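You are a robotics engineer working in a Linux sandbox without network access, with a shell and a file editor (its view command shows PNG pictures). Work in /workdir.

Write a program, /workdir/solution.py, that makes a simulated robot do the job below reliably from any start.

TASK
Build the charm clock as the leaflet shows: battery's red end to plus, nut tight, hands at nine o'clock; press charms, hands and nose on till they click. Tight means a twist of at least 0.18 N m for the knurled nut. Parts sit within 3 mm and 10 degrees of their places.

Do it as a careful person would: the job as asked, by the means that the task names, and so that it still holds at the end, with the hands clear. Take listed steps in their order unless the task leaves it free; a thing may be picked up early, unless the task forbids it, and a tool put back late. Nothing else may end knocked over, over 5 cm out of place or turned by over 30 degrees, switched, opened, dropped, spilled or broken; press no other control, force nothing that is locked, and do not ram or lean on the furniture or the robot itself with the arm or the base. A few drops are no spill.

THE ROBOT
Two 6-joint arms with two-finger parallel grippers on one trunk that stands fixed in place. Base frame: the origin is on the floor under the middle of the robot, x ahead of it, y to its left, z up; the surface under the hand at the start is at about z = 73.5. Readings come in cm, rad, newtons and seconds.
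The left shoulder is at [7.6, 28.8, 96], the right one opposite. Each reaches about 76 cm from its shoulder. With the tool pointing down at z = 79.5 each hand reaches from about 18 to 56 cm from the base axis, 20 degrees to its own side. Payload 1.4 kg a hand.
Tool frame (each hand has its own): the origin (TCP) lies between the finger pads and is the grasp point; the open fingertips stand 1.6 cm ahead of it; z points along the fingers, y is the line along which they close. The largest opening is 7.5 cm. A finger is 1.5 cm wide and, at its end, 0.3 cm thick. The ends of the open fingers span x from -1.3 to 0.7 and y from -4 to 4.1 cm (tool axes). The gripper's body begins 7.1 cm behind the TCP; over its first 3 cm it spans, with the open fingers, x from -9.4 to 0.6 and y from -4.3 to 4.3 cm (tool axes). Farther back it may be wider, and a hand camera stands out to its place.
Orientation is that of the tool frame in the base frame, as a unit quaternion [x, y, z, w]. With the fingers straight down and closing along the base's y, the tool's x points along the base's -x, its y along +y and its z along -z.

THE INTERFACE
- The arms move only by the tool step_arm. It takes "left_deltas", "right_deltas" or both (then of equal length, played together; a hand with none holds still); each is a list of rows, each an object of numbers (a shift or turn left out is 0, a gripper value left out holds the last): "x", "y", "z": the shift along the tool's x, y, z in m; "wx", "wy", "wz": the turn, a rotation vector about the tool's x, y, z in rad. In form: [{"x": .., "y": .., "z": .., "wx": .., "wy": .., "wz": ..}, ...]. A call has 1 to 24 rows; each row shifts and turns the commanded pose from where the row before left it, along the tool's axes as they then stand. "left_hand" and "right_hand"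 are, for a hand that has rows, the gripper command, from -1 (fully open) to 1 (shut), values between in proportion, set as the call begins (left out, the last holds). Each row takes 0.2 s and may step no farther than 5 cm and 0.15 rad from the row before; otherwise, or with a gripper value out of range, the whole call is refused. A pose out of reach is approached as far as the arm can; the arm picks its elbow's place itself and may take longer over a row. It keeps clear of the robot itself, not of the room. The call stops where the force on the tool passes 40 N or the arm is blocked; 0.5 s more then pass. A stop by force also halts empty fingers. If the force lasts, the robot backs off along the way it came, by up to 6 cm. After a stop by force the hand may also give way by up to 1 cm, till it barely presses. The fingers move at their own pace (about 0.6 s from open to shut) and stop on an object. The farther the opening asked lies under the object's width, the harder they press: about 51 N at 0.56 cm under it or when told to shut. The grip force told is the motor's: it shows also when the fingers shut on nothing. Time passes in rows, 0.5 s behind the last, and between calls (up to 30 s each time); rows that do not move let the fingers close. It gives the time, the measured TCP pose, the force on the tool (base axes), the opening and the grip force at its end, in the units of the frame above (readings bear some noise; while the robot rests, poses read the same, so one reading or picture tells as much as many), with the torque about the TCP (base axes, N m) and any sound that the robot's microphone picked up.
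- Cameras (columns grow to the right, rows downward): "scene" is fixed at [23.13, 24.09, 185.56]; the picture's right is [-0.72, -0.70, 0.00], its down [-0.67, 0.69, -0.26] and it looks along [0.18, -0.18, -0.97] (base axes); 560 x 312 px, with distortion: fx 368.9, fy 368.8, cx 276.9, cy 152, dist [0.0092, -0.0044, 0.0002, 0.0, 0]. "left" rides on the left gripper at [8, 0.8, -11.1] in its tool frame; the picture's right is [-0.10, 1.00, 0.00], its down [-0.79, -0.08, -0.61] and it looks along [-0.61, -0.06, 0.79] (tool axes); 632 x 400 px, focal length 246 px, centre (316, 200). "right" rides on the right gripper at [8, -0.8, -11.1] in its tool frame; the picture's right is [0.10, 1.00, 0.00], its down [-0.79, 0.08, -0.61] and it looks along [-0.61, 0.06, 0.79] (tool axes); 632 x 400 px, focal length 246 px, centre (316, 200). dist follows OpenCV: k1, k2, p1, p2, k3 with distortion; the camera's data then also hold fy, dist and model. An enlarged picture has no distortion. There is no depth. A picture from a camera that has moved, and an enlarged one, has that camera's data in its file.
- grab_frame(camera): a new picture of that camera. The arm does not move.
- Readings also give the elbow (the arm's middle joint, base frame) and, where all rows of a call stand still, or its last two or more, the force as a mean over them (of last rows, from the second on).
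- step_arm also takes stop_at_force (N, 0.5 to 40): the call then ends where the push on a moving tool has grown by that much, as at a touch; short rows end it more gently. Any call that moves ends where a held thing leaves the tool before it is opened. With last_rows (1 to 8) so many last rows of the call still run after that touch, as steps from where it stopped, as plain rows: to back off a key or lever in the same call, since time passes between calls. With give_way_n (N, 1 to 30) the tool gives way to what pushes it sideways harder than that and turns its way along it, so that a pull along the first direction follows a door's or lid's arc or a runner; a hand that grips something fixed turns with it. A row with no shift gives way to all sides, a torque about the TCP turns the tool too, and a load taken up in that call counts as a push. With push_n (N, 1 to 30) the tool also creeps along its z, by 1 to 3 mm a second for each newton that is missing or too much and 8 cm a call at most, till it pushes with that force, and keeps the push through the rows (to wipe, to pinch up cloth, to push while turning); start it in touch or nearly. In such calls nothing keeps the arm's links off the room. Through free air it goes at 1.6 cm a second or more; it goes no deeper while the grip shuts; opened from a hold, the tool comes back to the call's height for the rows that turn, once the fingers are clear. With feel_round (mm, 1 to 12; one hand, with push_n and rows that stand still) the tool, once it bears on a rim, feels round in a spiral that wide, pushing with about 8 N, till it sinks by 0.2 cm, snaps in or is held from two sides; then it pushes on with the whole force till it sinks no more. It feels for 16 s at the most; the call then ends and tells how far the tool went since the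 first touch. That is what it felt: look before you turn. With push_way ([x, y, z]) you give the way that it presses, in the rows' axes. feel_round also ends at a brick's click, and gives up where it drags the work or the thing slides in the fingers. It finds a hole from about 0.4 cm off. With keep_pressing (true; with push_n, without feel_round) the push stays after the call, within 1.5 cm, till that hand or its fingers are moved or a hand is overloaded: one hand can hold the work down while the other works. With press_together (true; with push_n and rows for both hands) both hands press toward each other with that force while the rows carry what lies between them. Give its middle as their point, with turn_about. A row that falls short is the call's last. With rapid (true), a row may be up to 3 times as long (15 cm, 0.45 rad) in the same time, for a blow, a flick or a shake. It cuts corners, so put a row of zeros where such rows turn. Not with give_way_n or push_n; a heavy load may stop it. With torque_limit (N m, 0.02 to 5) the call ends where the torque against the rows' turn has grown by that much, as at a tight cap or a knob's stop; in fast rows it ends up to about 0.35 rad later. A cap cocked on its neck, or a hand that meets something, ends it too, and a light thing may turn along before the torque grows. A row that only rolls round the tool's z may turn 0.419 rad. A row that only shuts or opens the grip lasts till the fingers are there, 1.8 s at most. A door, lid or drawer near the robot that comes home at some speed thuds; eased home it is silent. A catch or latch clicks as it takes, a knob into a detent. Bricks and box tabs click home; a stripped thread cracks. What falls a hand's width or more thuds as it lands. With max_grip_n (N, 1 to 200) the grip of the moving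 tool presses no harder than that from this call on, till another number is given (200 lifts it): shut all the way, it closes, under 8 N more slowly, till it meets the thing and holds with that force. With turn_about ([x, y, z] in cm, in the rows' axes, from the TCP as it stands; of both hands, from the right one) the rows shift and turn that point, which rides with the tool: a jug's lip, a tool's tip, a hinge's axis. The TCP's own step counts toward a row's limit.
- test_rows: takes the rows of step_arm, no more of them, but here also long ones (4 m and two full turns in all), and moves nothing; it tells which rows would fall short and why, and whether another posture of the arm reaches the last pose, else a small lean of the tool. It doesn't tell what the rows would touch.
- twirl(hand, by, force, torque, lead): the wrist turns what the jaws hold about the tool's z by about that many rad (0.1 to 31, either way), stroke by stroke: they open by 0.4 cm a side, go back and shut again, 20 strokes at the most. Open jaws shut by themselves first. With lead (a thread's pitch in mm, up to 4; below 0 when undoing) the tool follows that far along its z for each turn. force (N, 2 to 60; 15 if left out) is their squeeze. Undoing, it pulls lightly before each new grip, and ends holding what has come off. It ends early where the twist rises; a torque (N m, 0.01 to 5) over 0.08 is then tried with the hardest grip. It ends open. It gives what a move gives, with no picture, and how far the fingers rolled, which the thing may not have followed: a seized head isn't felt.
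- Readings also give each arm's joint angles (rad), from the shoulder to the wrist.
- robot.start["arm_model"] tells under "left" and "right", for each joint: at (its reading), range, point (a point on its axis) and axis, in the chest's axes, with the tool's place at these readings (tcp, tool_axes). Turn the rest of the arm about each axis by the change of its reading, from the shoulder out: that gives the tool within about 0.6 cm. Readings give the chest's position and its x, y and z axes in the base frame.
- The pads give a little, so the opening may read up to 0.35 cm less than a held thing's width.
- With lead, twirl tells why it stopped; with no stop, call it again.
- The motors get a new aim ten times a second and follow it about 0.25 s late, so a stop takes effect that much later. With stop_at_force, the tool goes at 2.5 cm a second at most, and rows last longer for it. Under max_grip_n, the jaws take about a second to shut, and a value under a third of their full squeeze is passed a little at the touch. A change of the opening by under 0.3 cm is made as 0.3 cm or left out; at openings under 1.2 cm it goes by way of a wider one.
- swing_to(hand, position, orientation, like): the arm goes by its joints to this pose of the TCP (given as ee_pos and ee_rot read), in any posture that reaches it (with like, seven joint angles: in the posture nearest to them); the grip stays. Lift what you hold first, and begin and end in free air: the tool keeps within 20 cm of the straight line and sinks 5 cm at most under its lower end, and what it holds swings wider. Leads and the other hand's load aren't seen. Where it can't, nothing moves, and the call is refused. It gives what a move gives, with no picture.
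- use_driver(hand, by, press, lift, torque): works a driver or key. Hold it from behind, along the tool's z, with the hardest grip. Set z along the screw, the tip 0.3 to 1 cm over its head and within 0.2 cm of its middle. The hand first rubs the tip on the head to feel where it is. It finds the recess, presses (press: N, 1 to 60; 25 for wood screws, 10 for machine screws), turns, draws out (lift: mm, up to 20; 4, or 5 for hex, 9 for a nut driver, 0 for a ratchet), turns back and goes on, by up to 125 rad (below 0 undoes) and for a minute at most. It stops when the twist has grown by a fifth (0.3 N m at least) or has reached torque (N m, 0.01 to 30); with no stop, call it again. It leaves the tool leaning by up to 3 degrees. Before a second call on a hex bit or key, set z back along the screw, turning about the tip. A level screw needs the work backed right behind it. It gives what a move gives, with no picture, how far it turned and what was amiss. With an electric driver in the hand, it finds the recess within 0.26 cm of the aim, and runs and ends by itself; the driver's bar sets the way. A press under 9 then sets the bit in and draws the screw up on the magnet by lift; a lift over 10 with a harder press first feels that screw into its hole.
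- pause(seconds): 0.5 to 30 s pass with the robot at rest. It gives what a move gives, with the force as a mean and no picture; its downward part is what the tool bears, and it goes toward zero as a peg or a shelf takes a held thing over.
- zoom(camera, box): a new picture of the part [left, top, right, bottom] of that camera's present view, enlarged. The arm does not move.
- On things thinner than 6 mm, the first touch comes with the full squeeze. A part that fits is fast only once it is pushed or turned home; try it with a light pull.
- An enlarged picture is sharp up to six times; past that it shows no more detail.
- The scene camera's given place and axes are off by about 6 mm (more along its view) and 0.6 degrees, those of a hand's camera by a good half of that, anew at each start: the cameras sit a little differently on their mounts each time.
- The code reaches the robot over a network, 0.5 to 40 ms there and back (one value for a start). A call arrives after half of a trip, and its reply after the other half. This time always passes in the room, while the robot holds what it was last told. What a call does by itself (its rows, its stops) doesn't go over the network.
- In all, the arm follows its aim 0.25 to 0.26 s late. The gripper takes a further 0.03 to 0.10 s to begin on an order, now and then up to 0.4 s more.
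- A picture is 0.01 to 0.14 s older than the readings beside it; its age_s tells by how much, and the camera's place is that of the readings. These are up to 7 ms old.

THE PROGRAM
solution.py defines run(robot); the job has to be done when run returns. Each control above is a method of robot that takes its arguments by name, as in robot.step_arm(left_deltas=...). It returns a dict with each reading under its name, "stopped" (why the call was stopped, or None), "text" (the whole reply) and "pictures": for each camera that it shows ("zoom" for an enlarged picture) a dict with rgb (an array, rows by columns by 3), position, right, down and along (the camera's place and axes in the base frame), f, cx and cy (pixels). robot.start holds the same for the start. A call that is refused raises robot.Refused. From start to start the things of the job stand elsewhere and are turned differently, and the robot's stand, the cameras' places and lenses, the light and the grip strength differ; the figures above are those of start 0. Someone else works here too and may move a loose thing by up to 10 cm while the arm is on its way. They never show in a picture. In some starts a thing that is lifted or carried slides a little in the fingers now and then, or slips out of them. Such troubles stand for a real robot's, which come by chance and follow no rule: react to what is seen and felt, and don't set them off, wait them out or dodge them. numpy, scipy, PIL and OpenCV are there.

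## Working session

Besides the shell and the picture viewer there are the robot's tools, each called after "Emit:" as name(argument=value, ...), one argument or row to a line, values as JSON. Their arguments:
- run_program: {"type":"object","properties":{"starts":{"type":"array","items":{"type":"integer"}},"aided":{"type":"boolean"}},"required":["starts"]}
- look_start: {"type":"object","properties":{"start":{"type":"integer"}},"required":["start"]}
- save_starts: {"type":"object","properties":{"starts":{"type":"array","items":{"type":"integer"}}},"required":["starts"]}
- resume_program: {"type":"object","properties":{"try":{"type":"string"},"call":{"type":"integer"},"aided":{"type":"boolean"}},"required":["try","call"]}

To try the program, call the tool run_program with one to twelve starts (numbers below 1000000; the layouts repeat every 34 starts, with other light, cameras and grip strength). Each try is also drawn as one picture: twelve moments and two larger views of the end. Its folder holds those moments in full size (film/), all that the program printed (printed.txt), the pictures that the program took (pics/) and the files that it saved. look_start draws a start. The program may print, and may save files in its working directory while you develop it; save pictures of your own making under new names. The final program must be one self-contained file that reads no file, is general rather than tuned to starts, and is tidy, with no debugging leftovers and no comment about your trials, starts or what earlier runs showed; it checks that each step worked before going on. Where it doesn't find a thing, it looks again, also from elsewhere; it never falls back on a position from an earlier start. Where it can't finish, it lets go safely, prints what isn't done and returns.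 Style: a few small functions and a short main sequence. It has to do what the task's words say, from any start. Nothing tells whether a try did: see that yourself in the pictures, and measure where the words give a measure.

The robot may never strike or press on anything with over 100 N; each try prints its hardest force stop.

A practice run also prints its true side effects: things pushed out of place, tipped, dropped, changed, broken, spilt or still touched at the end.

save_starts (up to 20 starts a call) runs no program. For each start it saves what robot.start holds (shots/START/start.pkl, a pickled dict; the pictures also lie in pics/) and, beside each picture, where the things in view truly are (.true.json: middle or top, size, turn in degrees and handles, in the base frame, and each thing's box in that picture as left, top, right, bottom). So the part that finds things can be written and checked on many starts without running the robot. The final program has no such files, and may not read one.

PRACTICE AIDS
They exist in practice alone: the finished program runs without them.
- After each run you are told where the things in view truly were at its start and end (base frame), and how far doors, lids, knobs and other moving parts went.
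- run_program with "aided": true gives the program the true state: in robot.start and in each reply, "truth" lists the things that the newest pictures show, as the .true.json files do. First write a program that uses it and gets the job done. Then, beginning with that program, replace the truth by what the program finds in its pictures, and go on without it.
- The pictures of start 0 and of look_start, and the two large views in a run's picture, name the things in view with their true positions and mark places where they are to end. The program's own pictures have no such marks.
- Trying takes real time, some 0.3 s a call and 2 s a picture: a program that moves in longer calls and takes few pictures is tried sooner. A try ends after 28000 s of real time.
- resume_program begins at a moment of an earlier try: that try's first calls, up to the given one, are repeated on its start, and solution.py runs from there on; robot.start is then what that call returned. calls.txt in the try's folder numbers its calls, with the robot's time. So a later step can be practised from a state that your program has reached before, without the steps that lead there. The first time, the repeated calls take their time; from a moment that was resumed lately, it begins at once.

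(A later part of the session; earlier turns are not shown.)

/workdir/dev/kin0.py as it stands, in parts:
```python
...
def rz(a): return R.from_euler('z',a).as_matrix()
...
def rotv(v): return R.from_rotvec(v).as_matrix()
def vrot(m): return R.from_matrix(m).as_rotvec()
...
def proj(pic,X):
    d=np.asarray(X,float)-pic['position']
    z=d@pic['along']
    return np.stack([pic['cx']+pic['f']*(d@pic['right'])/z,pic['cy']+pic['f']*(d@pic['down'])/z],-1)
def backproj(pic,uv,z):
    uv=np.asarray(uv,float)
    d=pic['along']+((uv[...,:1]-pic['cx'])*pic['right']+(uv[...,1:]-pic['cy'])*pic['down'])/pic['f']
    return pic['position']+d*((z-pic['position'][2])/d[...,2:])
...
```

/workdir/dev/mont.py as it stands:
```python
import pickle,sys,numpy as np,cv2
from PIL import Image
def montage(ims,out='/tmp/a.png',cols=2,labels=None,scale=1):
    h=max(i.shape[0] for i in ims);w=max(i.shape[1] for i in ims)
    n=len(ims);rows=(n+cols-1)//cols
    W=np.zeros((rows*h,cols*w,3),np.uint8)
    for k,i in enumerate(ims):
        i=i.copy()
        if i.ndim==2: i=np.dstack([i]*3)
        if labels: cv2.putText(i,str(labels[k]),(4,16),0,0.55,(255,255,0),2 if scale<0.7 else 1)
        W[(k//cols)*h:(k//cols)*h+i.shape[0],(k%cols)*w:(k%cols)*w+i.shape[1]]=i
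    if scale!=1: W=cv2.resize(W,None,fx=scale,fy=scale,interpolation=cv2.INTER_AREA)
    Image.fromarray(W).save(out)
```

Emit:
run_program(
  starts=[0],
)

```text
start 0: the program ran to its end; ended at 149 s after 165 calls; force stops 0; side effects: none; picture: runs/006_start0/film.png
truly, at the start (base frame, cm): bear face dial middle [50.0, 30.9, 74.3], turned 17.0 degrees; clock battery middle [59.3, 7.2, 74.2], turned 167.0 degrees; knurled nut middle [61.0, -7.0, 73.9], turned -95.0 degrees; red bear charm middle [37.0, -28.5, 74.0], turned -106.0 degrees; pink heart charm middle [31.0, -3.9, 74.0], turned -55.0 degrees; gold star charm middle [63.7, -17.3, 74.0], turned -113.0 degrees; yellow bear charm middle [44.7, -45.6, 74.0], turned 15.0 degrees; gold star charm middle [31.7, -35.4, 74.0], turned -55.0 degrees; pink heart charm middle [47.1, -29.4, 74.0], turned -62.0 degrees; blue bear charm middle [27.3, -14.8, 74.0], turned -23.0 degrees; pink heart charm middle [41.0, -21.0, 74.0], turned -95.0 degrees; gold star charm middle [31.2, -29.7, 74.0], turned 100.0 degrees; green bear charm middle [50.9, -13.5, 74.0], turned -71.0 degrees; gold star charm middle [53.3, -36.4, 74.0], turned -90.0 degrees; pink heart charm middle [42.0, -13.2, 74.0], turned -116.0 degrees; hour hand middle [47.1, -21.0, 73.9], turned -83.0 degrees
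truly, at the end (base frame, cm): bear face dial middle [50.0, 30.9, 74.3], turned 17.0 degrees; clock battery middle [59.3, 7.2, 74.2], turned 167.0 degrees; knurled nut middle [61.0, -7.0, 73.9], turned -95.0 degrees; red bear charm middle [37.0, -28.5, 74.0], turned -106.0 degrees; pink heart charm middle [31.0, -3.9, 74.0], turned -55.0 degrees; gold star charm middle [63.7, -17.3, 74.0], turned -113.0 degrees; yellow bear charm middle [44.7, -45.6, 74.0], turned 15.0 degrees; gold star charm middle [31.7, -35.4, 74.0], turned -55.0 degrees; pink heart charm middle [47.1, -29.4, 74.0], turned -62.0 degrees; blue bear charm middle [27.3, -14.8, 74.0], turned -23.0 degrees; pink heart charm middle [41.0, -21.0, 74.0], turned -95.0 degrees; gold star charm middle [31.2, -29.7, 74.0], turned 100.0 degrees; green bear charm middle [50.9, -13.5, 74.0], turned -71.0 degrees; gold star charm middle [53.3, -36.4, 74.0], turned -90.0 degrees; pink heart charm middle [42.0, -13.2, 74.0], turned -116.0 degrees; hour hand middle [47.1, -21.0, 73.9], turned -83.0 degrees
True
True
True
True
True
True
```

```bash
cd /workdir/dev; cat > rect.py <<'EOF'
from kin0 import *
from mont import *
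def rectify(pics,c,half,z,res,yaw=0,T=None):
    """top view: image right = local x, up = local y. T: (R,t) local->pic frame"""
    g=np.arange(-half,half,res)+res/2
    X,Y=np.meshgrid(g,-g)
    P=np.stack([X,Y,0*X],-1)
    if T is None: P=P@rz(yaw).T+[c[0],c[1],z]
    else: P=(P+[c[0],c[1],z])@T[0].T+T[1]
    out=np.zeros(X.shape+(3,),np.uint8)
    for p in pics:
        uv=proj(p,P).astype(np.float32)-0.5
        h,w=p['rgb'].shape[:2]
        ok=(uv[...,0]>1)&(uv[...,0]<w-2)&(uv[...,1]>1)&(uv[...,1]<h-2)
        im=cv2.remap(p['rgb'],uv[...,0],uv[...,1],cv2.INTER_CUBIC)
        out[ok]=im[ok]
    return out
def load(run):
    import glob
    return pickle.load(open(glob.glob(f'/workdir/runs/{run}*/log.pkl')[0],'rb'))
def tagged(L,t): return [l['pic'] for l in L if l['kind']=='pic' and l['tag']==t]
def grid(im,half,step=1,c=(0,0)):
    im=im.copy();n=im.shape[0];s=n/(2*half)
    for a in np.arange(np.ceil((c[0]-half)/step)*step,c[0]+half,step):
        u=int(round((a-c[0]+half)*s-.5)); im[::4,u:u+1]=(0,0,255); cv2.putText(im,f'{a:g}',(u+2,10),0,0.35,(0,0,255))
    for a in np.arange(np.ceil((c[1]-half)/step)*step,c[1]+half,step):
        v=int(round((half-(a-c[1]))*s-.5)); im[v:v+1,::4]=(0,0,255); cv2.putText(im,f'{a:g}',(0,v-2),0,0.35,(0,0,255))
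    return im
EOF
python3 -c "
from rect import *
L=load('006')
a=rectify(tagged(L,'s_dial'),[50.6,30.3],12.5,73.9,0.03,np.radians(17))
b=rectify(tagged(L,'s_base'),[45.7,0.9],12.5,74.3,0.03,np.radians(-90))
montage([grid(a,12.5,2),grid(b,12.5,2)])
"
```

```text
(no output)
```

View /tmp/a.png

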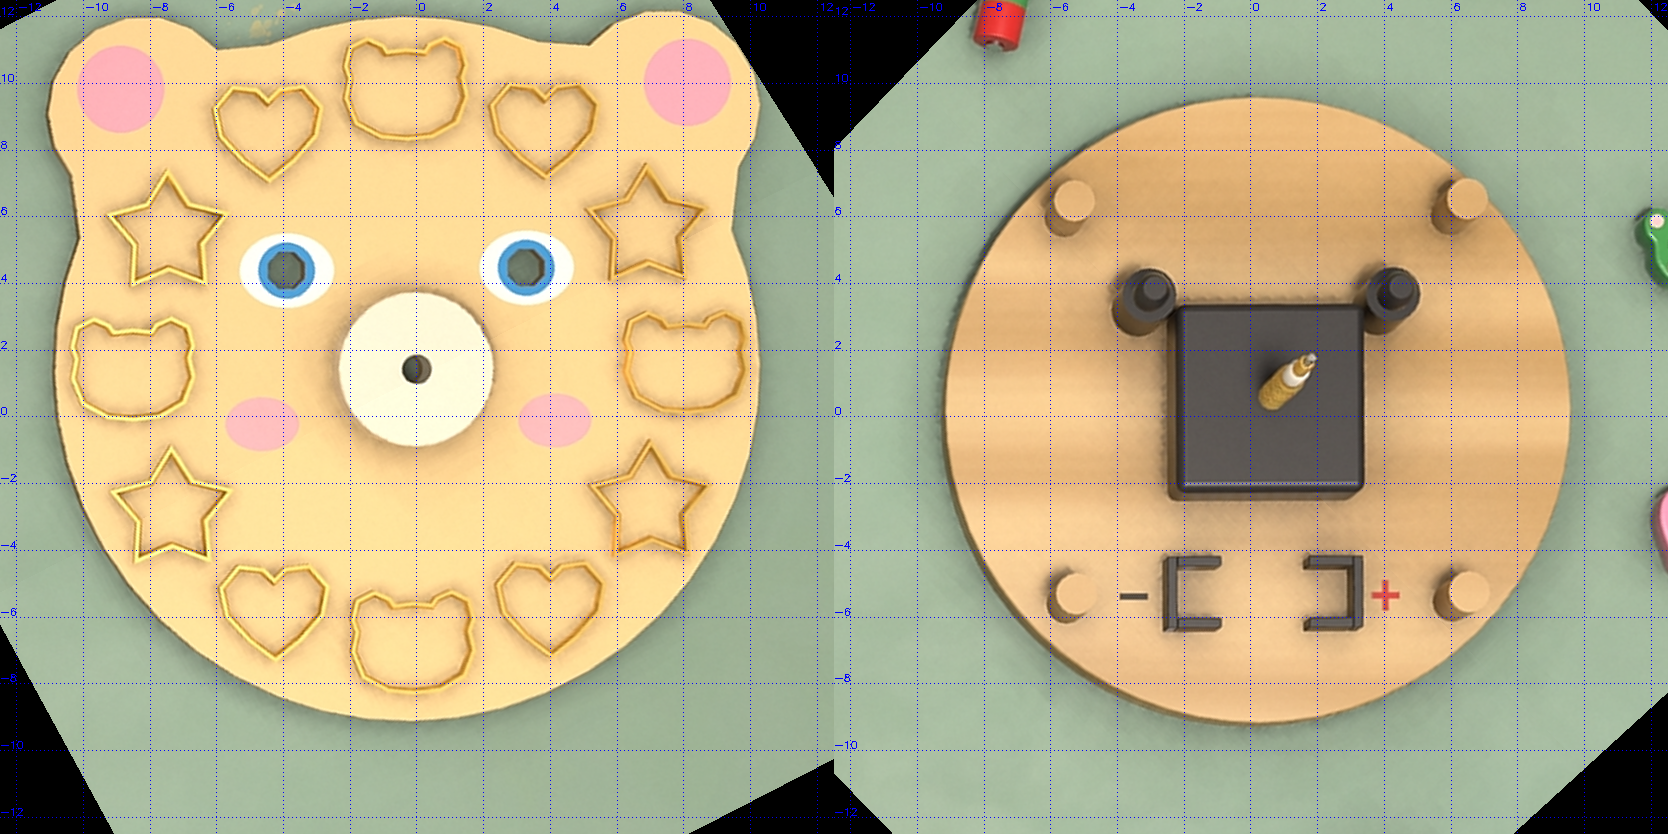

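```bash
cd /workdir/dev; cat > core0.py <<'EOF'
from kin0 import *
from scipy import ndimage
def pose(Rm=np.eye(3),t=(0,0,0)):
    T=np.eye(4);T[:3,:3]=Rm;T[:3,3]=t;return T
def app(T,P): return np.asarray(P)@T[:3,:3].T+T[:3,3]
inv=np.linalg.inv
def campose(pic):
    return pose(R.from_matrix(np.stack([pic['right'],pic['down'],pic['along']],1)).as_matrix(),pic['position'])
def oval(a,b=None,x=0,y=0,n=48,ph=0):
    t=np.arange(n)*2*np.pi/n+ph
    return np.c_[x+a*np.cos(t),y+(a if b is None else b)*np.sin(t)]
def prism(o,*zs): return np.vstack([np.c_[o,np.full(len(o),z)] for z in zs])
def box(x0,x1,y0,y1,z0,z1): return prism(np.array([[x0,y0],[x1,y0],[x1,y1],[x0,y1]]),z0,z1)
def outline(pic,model,T,gap=4):
    """model: list of (colour, [convex clouds], use)"""
    H,W=pic['rgb'].shape[:2]
    lab=np.full((H,W),-1,np.int16); X=[];N=[];K=[];U=[]
    for k,(col,pieces,use) in enumerate(model):
        for P in pieces:
            Q=app(T,P)
            if ((Q-pic['position'])@pic['along']).min()<0.5: continue
            uv=proj(pic,Q)
            if (uv.max(0)<0).any() or (uv.min(0)>[W,H]).any(): continue
            h=cv2.convexHull(uv.astype(np.float32),returnPoints=False)[:,0]
            cv2.fillConvexPoly(lab,np.round((uv[h]-.5)*16).astype(np.int32),k,shift=4)
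            if not use: continue
            a,b=h,np.roll(h,-1); d=uv[b]-uv[a]; ln=np.linalg.norm(d,axis=1)+1e-9
            cs=np.r_[0,np.cumsum(ln)]; s=np.arange(gap/2,cs[-1],gap); i=np.searchsorted(cs,s)-1
            t=((s-cs[i])/ln[i])[:,None]
            X.append(P[a[i]]*(1-t)+P[b[i]]*t); N.append(np.c_[d[i,1],-d[i,0]]/ln[i,None]); K.append(np.full(len(i),k))
    if not X: return np.zeros((0,3)),np.zeros((0,2)),np.zeros(0,int),np.zeros(0,int),lab
    X,N,K=np.vstack(X),np.vstack(N),np.concatenate(K)
    uv=proj(pic,app(T,X))
    ok=((uv>4)&(uv<[W-4,H-4])).all(1); X,N,K,uv=X[ok],N[ok],K[ok],uv[ok]
    at=lambda o: lab[(uv[:,1]+o*N[:,1]).astype(int),(uv[:,0]+o*N[:,0]).astype(int)]
    O=at(1.6); ok=(at(-1.3)==K)&(O<K)
    return X[ok],N[ok],K[ok],O[ok],lab
def feat(rgb):
    l=np.log(np.asarray(rgb,np.float32)+6)
    m=l.mean(-1,keepdims=True)
    return l-0.7*m
def edges(pic,uv,N,cin,cout,reach):
    if 'feat' not in pic:
        pic['flt']=cv2.GaussianBlur(pic['rgb'].astype(np.float32),(0,0),0.7); pic['feat']=feat(pic['flt'])
    s=np.arange(-reach-2,reach+2.01,0.5)
    xy=(uv[:,None]+s[None,:,None]*N[:,None]-.5).astype(np.float32)
    Tn=np.c_[-N[:,1],N[:,0]][:,None].astype(np.float32)
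    samp=lambda im: sum(cv2.remap(im,xy[...,0]+o*Tn[...,0],xy[...,1]+o*Tn[...,1],cv2.INTER_LINEAR,borderMode=cv2.BORDER_REPLICATE) for o in (-1.2,0,1.2))/3
    F=samp(pic['feat']); e=feat(cin)-feat(cout); m=np.linalg.norm(e,axis=1,keepdims=True)+1e-6; e=e/m
    D=F[:,:-8]-F[:,8:]; al=(D*e[:,None]).sum(-1); off=np.linalg.norm(D-al[...,None]*e[:,None],axis=-1)
    sc=(np.minimum(al,1.2*m+0.2*al)-0.7*off)/m
    ss=s[4:-4]; j=np.argmax(sc*(1-0.3*(ss/reach)**2),1); r=np.arange(len(j))
    C=samp(pic['flt']); a=C[r,j];b=C[r,j+8]
    mix=((C[r[:,None],j[:,None]+np.arange(9)]-b[:,None])*(a-b)[:,None]).sum(-1)/(((a-b)**2).sum(-1)[:,None]+1e-6)
    mix=np.clip(mix,-.2,1.2)
    d=ss[j]-2+0.5*(mix.sum(1)-0.5)
    return d,np.clip((sc[r,j]-0.15)/0.3,0,1)
def delta(x): return pose(rotv(x[3:]),x[:3])
def measure(pic,model,T,reach,bg,gap=4):
    X,N,K,O,_=outline(pic,model,T,gap)
    if not len(X): return X,N,np.zeros((0,2)),np.zeros(0),K
    cols=np.array([m[0] for m in model]+[bg],float)
    uv=proj(pic,app(T,X)); d,w=edges(pic,uv,N,cols[K],cols[O],reach)
    return X,N,uv+d[:,None]*N,w,K
def fit(pics,model,T0,sig,bg,reaches=(24,16,10,6,4,3),T=None):
    x=np.zeros(6); T=T0 if T is None else T
    D=inv(T0)@T; x=np.r_[D[:3,3],vrot(D[:3,:3])]
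    for reach in reaches:
        M=[measure(p,model,T0@delta(x),reach,bg) for p in pics]
        res=lambda x: np.concatenate([((proj(p,app(T0@delta(x),m[0]))-m[2])*m[1]).sum(1) for p,m in zip(pics,M)])
        w0=np.concatenate([m[3] for m in M])
        for it in range(5):
            r=res(x); J=np.stack([(res(x+1e-4*e)-r)/1e-4 for e in np.eye(6)],1)
            c=max(0.5,reach/4*0.8**it); w=w0/(1+(r/c)**2)**2/(3*c)**2
            x=x-np.linalg.solve(J.T@(J*w[:,None])+np.diag(1/np.square(sig)),J.T@(w*r)+x/np.square(sig))
    r=res(x)
    return T0@delta(x),(w0*(abs(r)<1.5)).mean(),np.sqrt(np.average(r**2,weights=w+1e-12))
def draw(pic,model,T,bg,reach=3,k=1):
    im=cv2.resize(pic['rgb'],None,fx=k,fy=k,interpolation=cv2.INTER_CUBIC)
    X,N,E,w,K=measure(pic,model,T,reach,bg)
    for u,ww,e in zip(proj(pic,app(T,X)),w,E):
        im[int(u[1]*k),int(u[0]*k)]=(0,0,255) if ww>0.3 and np.linalg.norm(u-e)<1.5 else (255,0,0)
    return im
EOF
cat > t.py <<'EOF'
from core0 import *
from rect import *
L=load('006')
MAT=(150,175,150);TAN=(235,195,130)
def dial(p):
    m=[(TAN,[prism(oval(p['R'],n=96),0,p['h'])],0)]
    for s in (-1,1):
        m+=[((235,160,165),[prism(oval(p['ear'],None,s*p['ex'],p['ey']),p['h'])],1),
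            ((235,160,165),[prism(oval(p['ca'],p['cb'],s*p['cx'],p['cy']),p['h'])],1),
            ((240,235,220),[prism(oval(p['wa'],p['wb'],s*p['ix'],p['iy']),p['h'])],1),
            ((60,130,200),[prism(oval(p['ir'],None,s*p['ix'],p['iy']),p['h'])],1)]
    return m
p=dict(R=10.55,h=0.4,ear=1.3,ex=8.5,ey=8.3,ca=1.1,cb=.8,cx=4.4,cy=-1.6,wa=1.4,wb=1.1,ix=3.6,iy=3.0,ir=.85)
T0=pose(rz(np.radians(17.5)),[50,30.9,73.5])
ims=[];sets=[]
for t in ('s_dial','dial0','dial1'):
    T=T0
    if t!='s_dial':
        T,a,b=fit(tagged(L,t+'_full'),dial(p),T,[2,2,1,.05,.05,.1],MAT,(30,30,24,16,10,6,4,3)); print(a,b)
        T,a,b=fit(tagged(L,t),dial(p),T,[2,2,1,.05,.05,.1],MAT)
    else: T,a,b=fit(tagged(L,t),dial(p),T,[2,2,.001,.005,.005,.1],MAT,(30,30,24,16,10,6,4,3))
    print(t,T[:3,3],np.degrees(vrot(T[:3,:3])),a,b); sets.append((tagged(L,t),T))
keys=[k for k in p if k not in('R','h')]
for it in range(3):
    M=[[measure(pic,dial(p),T,4,MAT) for pic in pics] for pics,T in sets]
    # parametric: residual by distance to analytic ovals in the dial plane
    def res(x):
        q=dict(p,**dict(zip(keys,x[18:]))); out=[]
        ov=[None]
        for s in (-1,1): ov+=[(q['ear'],q['ear'],s*q['ex'],q['ey']),(q['ca'],q['cb'],s*q['cx'],q['cy']),(q['wa'],q['wb'],s*q['ix'],q['iy']),(q['ir'],q['ir'],s*q['ix'],q['iy'])]
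        ov[0]=ov[1];ov=np.array(ov)
        for n,((pics,T),ms) in enumerate(zip(sets,M)):
            Ti=inv(T@delta(x[6*n:6*n+6]))
            for pic,(X,N,E,w,K) in zip(pics,ms):
                pp=dict(pic,position=app(Ti,pic['position']),**{k:Ti[:3,:3]@pic[k] for k in('right','down','along')})
                Y=backproj(pp,E,q['h']); o=ov[K]
                out.append(w*(np.hypot((Y[:,0]-o[:,2])/o[:,0],(Y[:,1]-o[:,3])/o[:,1])-1)*o[:,1]/(0.01 if n==0 else 0.004))
        return np.r_[np.concatenate(out),x[2]*1e3,x[3:5]*100]
    r=least_squares(res,np.r_[np.zeros(18),[p[k] for k in keys]],loss='soft_l1')
    p.update(zip(keys,r.x[18:])); sets=[(a,T@delta(r.x[6*n:6*n+6])) for n,(a,T) in enumerate(sets)]
print({k:round(float(v),3) for k,v in p.items()},np.median(abs(r.fun)))
for a,T in sets: print(T[:3,3],np.degrees(vrot(T[:3,:3])))
pickle.dump(sets,open('dialsets.pkl','wb'))
montage([grid(rectify(a,[0,0],12,0.4,0.03,T=(T[:3,:3],T[:3,3])),12,2) for a,T in sets[1:]])
EOF
python3 t.py
```

```text
s_dial [49.92984142 31.58608165 73.49999921] [-8.52905173e-03  3.52632170e-02  1.77103700e+01] 0.6996337 0.18552893312477078
0.8220339 0.17325685465819354
dial0 [50.69064538 30.65070281 73.42582816] [-0.40239472 -3.03662087 16.84402328] 0.7942943 0.2536091702678388
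0.7739751 0.17565666928652135
dial1 [50.98196089 30.43076461 73.63162079] [-1.32223546 -3.17553407 16.95468865] 0.7704859992950788 0.2561313197814236
{'R': 10.55, 'h': 0.4, 'ear': 0.466, 'ex': -0.253, 'ey': -373.828, 'ca': 0.028, 'cb': 0.016, 'cx': 0.093, 'cy': -372.282, 'wa': 0.033, 'wb': 0.025, 'ix': 0.144, 'iy': -373.928, 'ir': 0.034} 0.0
[-81.64495188 366.36844673  72.77462999] [-16.65893873  -2.57199536  17.07755716]
[-57.14452008 391.22464611  77.80830132] [-1.85747832 -9.7596878  15.41613398]
[-51.0861558  380.23125288  71.62494469] [-3.03134233 -4.58655622 15.23142377]
```

View /tmp/a.png

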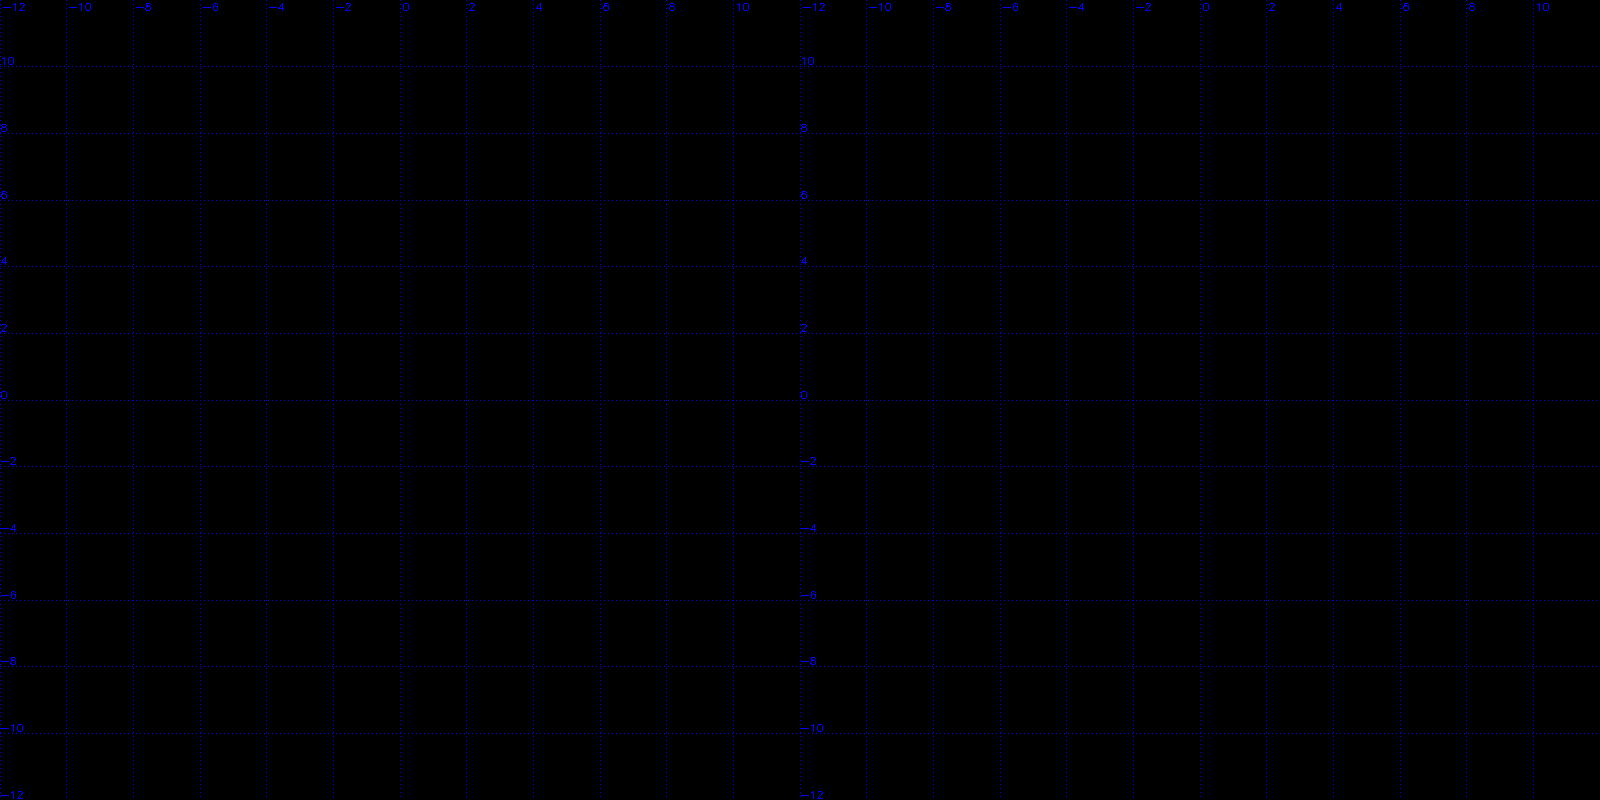

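```bash
cd /workdir/dev; cat > pfit.py <<'EOF'
from core0 import *
import core0
def bary(model,X,K):
    """find for each sample the segment (a,b,t) of the model's points on which it lies"""
    out=np.zeros((len(X),3)); off=0
    best=np.full(len(X),1e9)
    return None
def outline_idx(pic,model,T,gap=4):
    H,W=pic['rgb'].shape[:2]
    lab=np.full((H,W),-1,np.int16); A=[];N=[];K=[];off=0
    for k,(col,pieces,use) in enumerate(model):
        for P in pieces:
            o=off;off+=len(P)
            Q=app(T,P)
            if ((Q-pic['position'])@pic['along']).min()<0.5: continue
            uv=proj(pic,Q)
            if (uv.max(0)<0).any() or (uv.min(0)>[W,H]).any(): continue
            h=cv2.convexHull(uv.astype(np.float32),returnPoints=False)[:,0]
            cv2.fillConvexPoly(lab,np.round((uv[h]-.5)*16).astype(np.int32),k,shift=4)
            if not use: continue
            a,b=h,np.roll(h,-1); d=uv[b]-uv[a]; ln=np.linalg.norm(d,axis=1)+1e-9
            cs=np.r_[0,np.cumsum(ln)]; s=np.arange(gap/2,cs[-1],gap); i=np.searchsorted(cs,s)-1
            A.append(np.c_[a[i]+o,b[i]+o,(s-cs[i])/ln[i]]); N.append(np.c_[d[i,1],-d[i,0]]/ln[i,None]); K.append(np.full(len(i),k))
    if not A: return None
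    A,N,K=np.vstack(A),np.vstack(N),np.concatenate(K)
    uv=proj(pic,app(T,pts(allp(model),A)))
    ok=((uv>4)&(uv<[W-4,H-4])).all(1); A,N,K,uv=A[ok],N[ok],K[ok],uv[ok]
    at=lambda o: lab[(uv[:,1]+o*N[:,1]).astype(int),(uv[:,0]+o*N[:,0]).astype(int)]
    O=at(1.6); ok=(at(-1.3)==K)&(O<K)
    if not ok.any(): return None
    return A[ok],N[ok],K[ok],O[ok],uv[ok]
def allp(model): return np.vstack([P for m in model for P in m[1]])
def pts(Pa,A): return Pa[A[:,0].astype(int)]*(1-A[:,2:])+Pa[A[:,1].astype(int)]*A[:,2:]
def pfit(make,p,keys,sets,bg,reaches=(6,4,3,3),psig=0.3):
    """sets: list of [pics,T,sig]"""
    p=dict(p);p0=np.array([p[k] for k in keys]);T0=[s[1] for s in sets];ns=len(sets)
    x=np.r_[np.zeros(6*ns),p0];x0=x.copy();sig=np.r_[np.concatenate([s[2] for s in sets]),np.ones(len(keys))*psig]
    for reach in reaches:
        model=make(p);cols=np.array([m[0] for m in model]+[bg],float);M=[]
        for n,s in enumerate(sets):
            for pic in s[0]:
                o=outline_idx(pic,model,T0[n]@delta(x[6*n:6*n+6]))
                if o is None: continue
                A,N,K,O,uv=o; d,w=edges(pic,uv,N,cols[K],cols[O],reach); M.append((n,pic,A,N,uv+d[:,None]*N,w,K))
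        def res(x):
            Pa=allp(make(dict(p,**dict(zip(keys,x[6*ns:])))))
            Ts=[T0[n]@delta(x[6*n:6*n+6]) for n in range(ns)]
            return np.concatenate([((proj(pic,app(Ts[n],pts(Pa,A)))-E)*N).sum(1) for n,pic,A,N,E,w,K in M])
        w0=np.concatenate([m[5] for m in M])
        for it in range(3):
            r=res(x);J=np.stack([(res(x+1e-4*e)-r)/1e-4 for e in np.eye(len(x))],1)
            c=max(0.6,reach/3*0.7**it);w=w0/(1+(r/c)**2)**2/(3*c)**2
            Hs=J.T@(J*w[:,None])+np.diag(1/sig**2)
            x=x-np.linalg.solve(Hs,J.T@(w*r)+(x-x0)/sig**2)
        p.update(zip(keys,x[6*ns:]))
    r=res(x);sd=np.sqrt(np.diag(np.linalg.inv(Hs)))[6*ns:]
    print('rms',np.sqrt(np.average(r**2,weights=w)).round(3),'inl',(w0*(abs(r)<1.5)).mean().round(2),' '.join(f'{k}={p[k]:.3f}'+('?' if s>0.02 else '') for k,s in zip(keys,sd)))
    return p,[[s[0],T0[n]@delta(x[6*n:6*n+6]),s[2]] for n,s in enumerate(sets)]
EOF
cat > t.py <<'EOF'
from pfit import *
from rect import *
L=load('006')
MAT=(150,175,150);TAN=(235,195,130)
def dial(p):
    m=[(TAN,[prism(oval(p['R'],n=120)[60:],p['z0'],p['h'])],1),(TAN,[prism(oval(p['R']+.15,n=120)[:61],0,p['h'])],0)]
    for s in (-1,1):
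        m+=[((235,160,165),[prism(oval(p['ear'],None,s*p['ex'],p['ey']),p['h'])],1),
            ((235,160,165),[prism(oval(p['ca'],p['cb'],s*p['cx'],p['cy']),p['h'])],1),
            ((240,235,220),[prism(oval(p['wa'],p['wb'],s*p['ix'],p['iy']),p['h'])],1),
            ((60,130,200),[prism(oval(p['ir'],None,s*p['ix'],p['iy']),p['h'])],1)]
    m+=[((240,235,220),[prism(oval(p['mr'],n=64),p['h'],p['mh'])],1),((50,45,40),[prism(oval(p['hr']),p['mh'])],1)]
    return m
p=dict(R=10.55,z0=0,h=0.4,ear=1.3,ex=8.5,ey=8.3,ca=1.1,cb=.8,cx=4.4,cy=-1.6,wa=1.4,wb=1.1,ix=3.6,iy=3.0,ir=.85,mr=2.3,mh=1.7,hr=.43)
T0=pose(rz(np.radians(17.5)),[50,30.9,73.5])
sets=[]
L5=load('005')
for LL,t in ((L,'s_dial'),(L,'dial0'),(L,'dial1'),(L5,'dial_side'),(L5,'dial_rim')):
    T=T0;sig=[2,2,1,.05,.05,.1]
    if t!='s_dial':
        T,a,b=fit(tagged(LL,t+'_full'),dial(p),T,sig,MAT,(30,30,24,16,10,6,4,3))
    else: sig=[2,2,1,.01,.01,.1]
    T,a,b=fit(tagged(LL,t),dial(p),T,sig,MAT,(30,24,16,10,6,4,3))
    sets.append([tagged(LL,t),T,sig])
p,sets=pfit(dial,p,[k for k in p if k not in('ix','iy','h')],sets,MAT)
for a,T,_ in sets: print(T[:3,3],np.degrees(vrot(T[:3,:3])))
pickle.dump(sets,open('dialsets.pkl','wb'))
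montage([grid(rectify(a,[0,0],12,0.4,0.03,T=(T[:3,:3],T[:3,3])),12,2) for a,T,_ in sets[1:3]])
EOF
python3 t.py
```

```text
rms 0.214 inl 0.72 R=10.563 z0=0.130? ear=1.232? ex=8.464? ey=8.443? ca=1.107 cb=0.810 cx=4.389 cy=-1.594 wa=1.411 wb=1.111 ir=0.850 mr=2.272 mh=1.484 hr=0.436
[49.94729386 31.58744349 73.43148178] [-0.22661841  0.10008848 17.68786941]
[50.71480218 30.6527737  73.38122958] [-0.85558489 -3.32410464 16.79679233]
[50.98103    30.42726385 73.63678408] [-1.37600689 -3.40939158 16.85752054]
[50.28028017 30.78408298 74.54341387] [-0.70744111 -3.91373668 16.70386068]
[50.2478638  30.92333806 73.37022056] [-1.16232401 -3.34540086 16.99465584]
```

View /tmp/a.png

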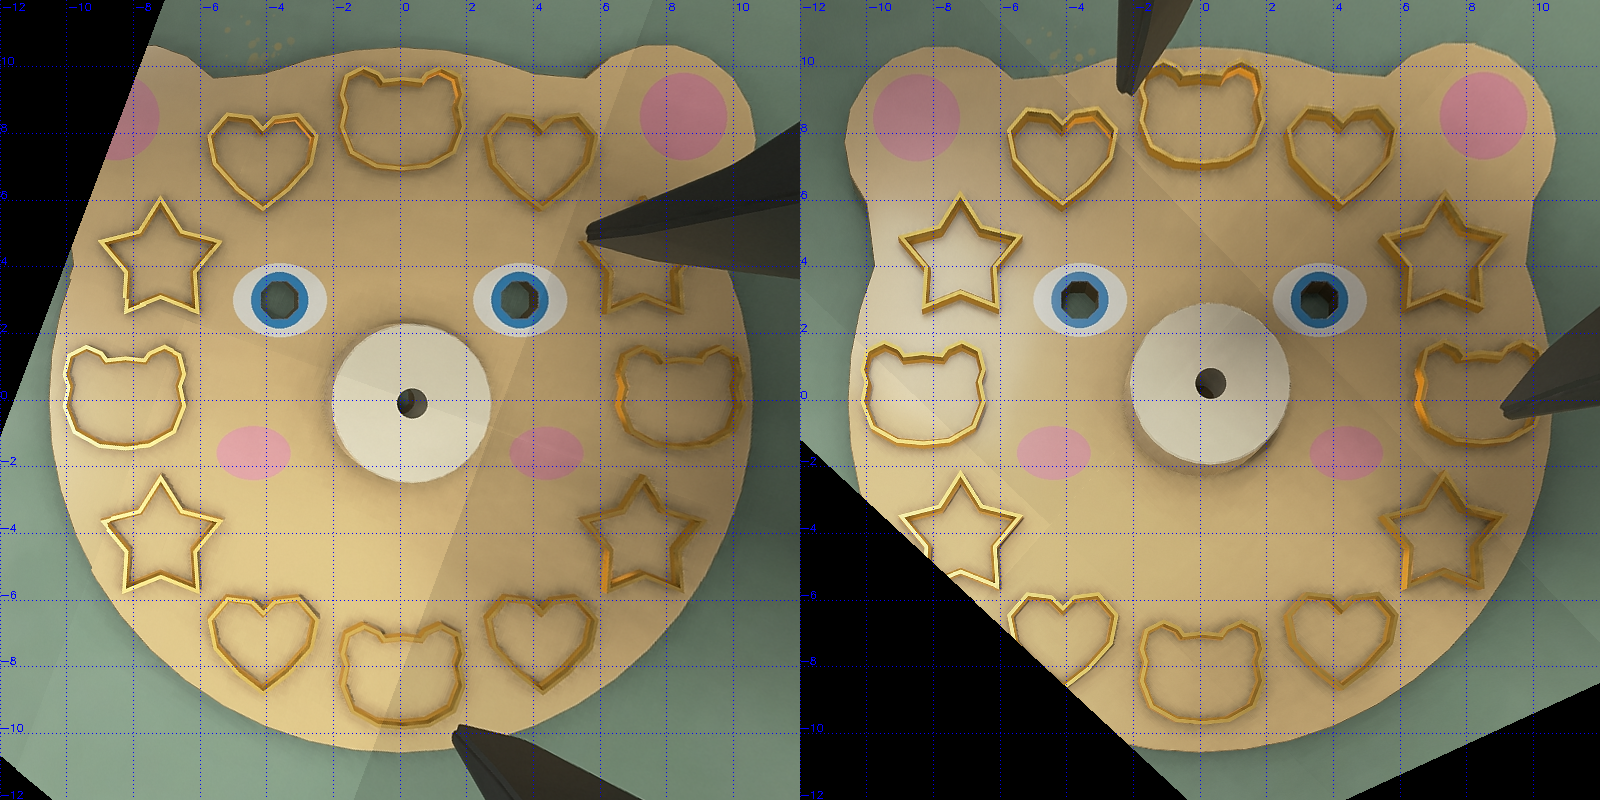

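```bash
cd /workdir/dev; sed -i "s/ex=8.5,ey=8.3/ex=8.48,ey=8.48/; s/z0=0,h=0.4/z0=0.0,h=0.4/; s/mh=1.7,/mh=1.5,/" t.py; sed -i '$d' t.py; cat >> t.py <<'EOF'
ims=[]
for k in (1,2):
  a,T,_=sets[k]
  for c in ((-8.3,0),(-7.188,4.15),(-4.15,7.188)):
    ims.append(grid(rectify(a,c,2.2,0.65,0.008,T=(T[:3,:3],T[:3,3])),2.2,.5))
montage(ims,cols=3)
EOF
python3 t.py
```

```text
rms 0.216 inl 0.72 R=10.559 z0=0.124? ear=1.290? ex=8.493? ey=8.498? ca=1.107 cb=0.810 cx=4.388 cy=-1.594 wa=1.411 wb=1.111 ir=0.850 mr=2.272 mh=1.483 hr=0.436
[49.94273575 31.58535928 73.45157096] [-0.22691907  0.08892002 17.69023896]
[50.71625879 30.65263714 73.37958396] [-0.89409364 -3.34482796 16.7955279 ]
[50.97985834 30.42377539 73.64315957] [-1.39234077 -3.40725133 16.8576197 ]
[50.27843711 30.78370686 74.54442447] [-0.70915372 -3.91476803 16.70142031]
[50.24645647 30.92165511 73.36839658] [-1.18692151 -3.27528646 16.9761008 ]
```

View /tmp/a.png

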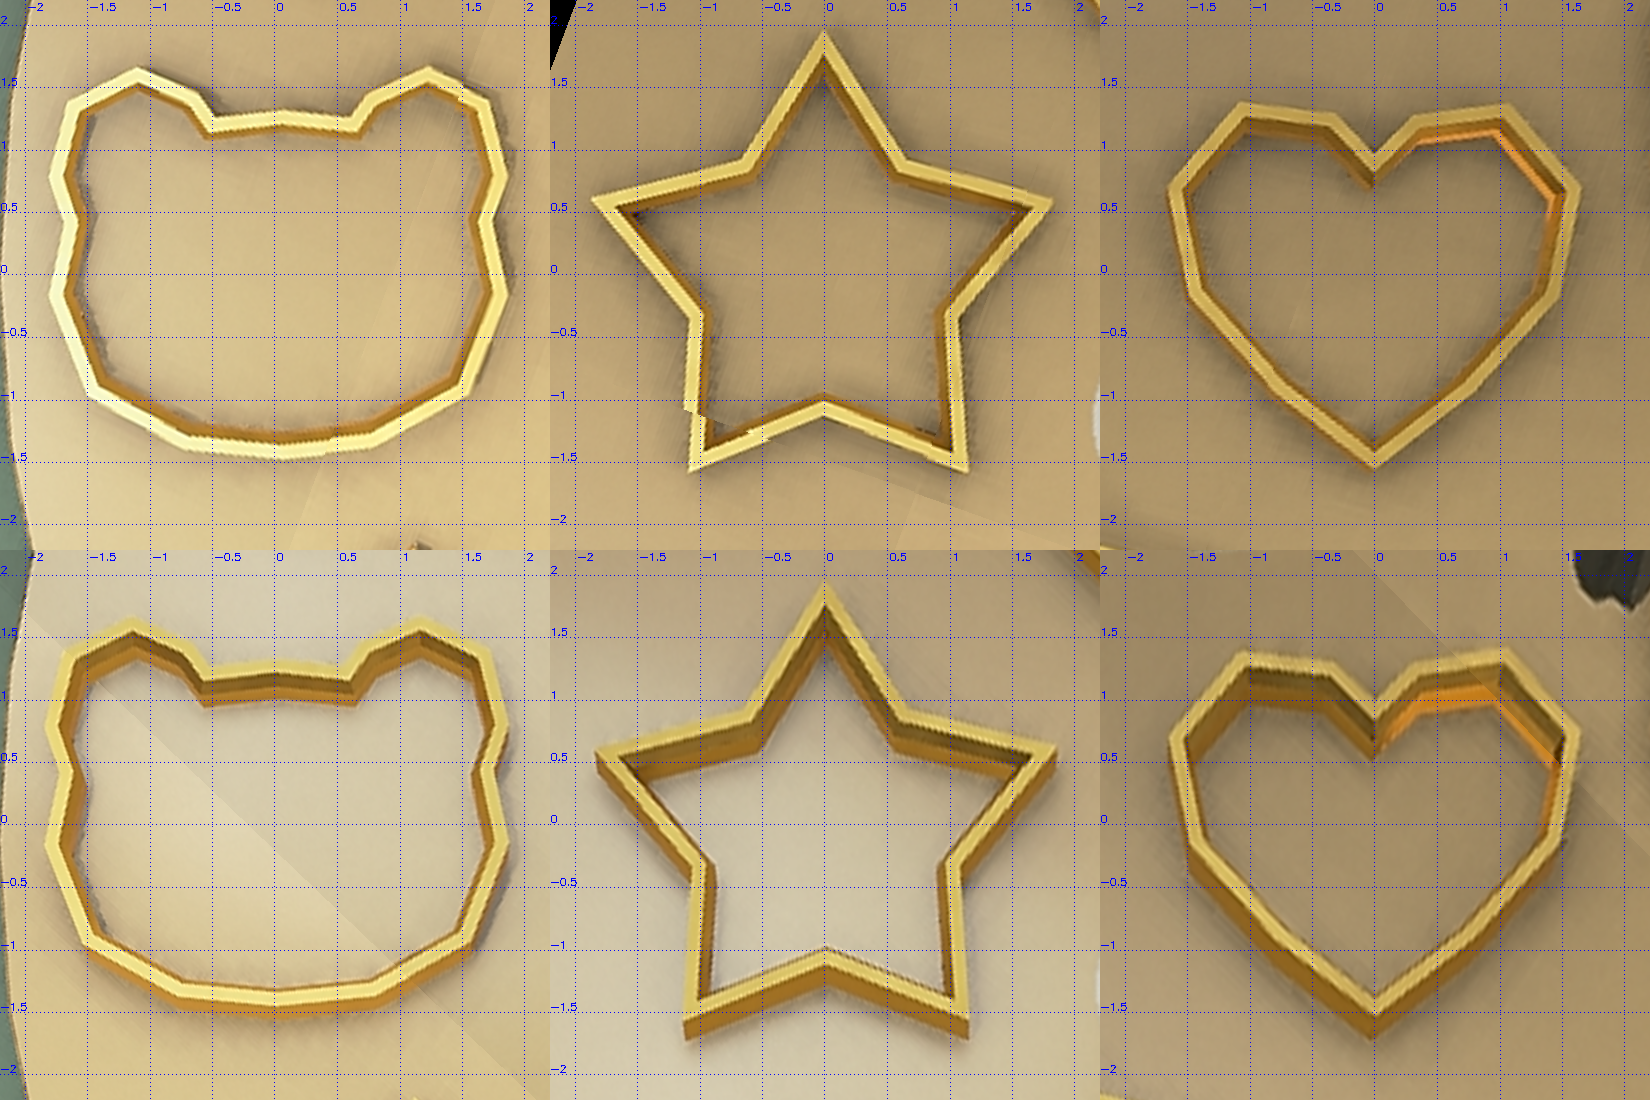

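```bash
cd /workdir/dev; cat > t2.py <<'EOF'
from pfit import *
from rect import *
L=load('006');L5=load('005')
def centre(pics,c,z):
    for half in (2.6,):
        im=rectify(pics,c,half,z,0.02).astype(float)
        m=((im[...,0]>im[...,1]*1.0)&(im.sum(-1)>0))
        l,n=ndimage.label(ndimage.binary_fill_holes(m)); k=np.argmax(np.bincount(l.ravel())[1:])+1
        v,u=ndimage.center_of_mass(l==k)
        return np.array(c)+[u*0.02-half,half-v*0.02]
ims=[]
for t,c,y in (('red',[37,-28.5],-106),('star',[31.2,-29.7],100),('heart',[41,-21],-95)):
    P=tagged(L5,t); c2=centre(P,c,74.5); print(c2)
    ims.append(grid(rectify(P,c2,2.2,74.5,0.008,np.radians(y)),2.2,.5))
S=tagged(L,'s_part')
for t,c,y in (('red',[37,-28.5],-106),('star',[31.2,-29.7],100),('heart',[41,-21],-95)):
    P=S; c2=centre(P,np.array(c)+[0,.6],74.5); print(c2)
    ims.append(grid(rectify(P,c2,2.2,74.5,0.008,np.radians(y)),2.2,.5))
montage(ims,cols=3,scale=0.8)
EOF
python3 t2.py
```

```text
[ 37.83010469 -28.21508942]
[ 32.07149626 -29.63513763]
[ 41.82427534 -20.09069407]
[ 37.20457218 -27.43435138]
[ 31.51009462 -28.65274708]
[ 41.26561023 -20.00942939]
```

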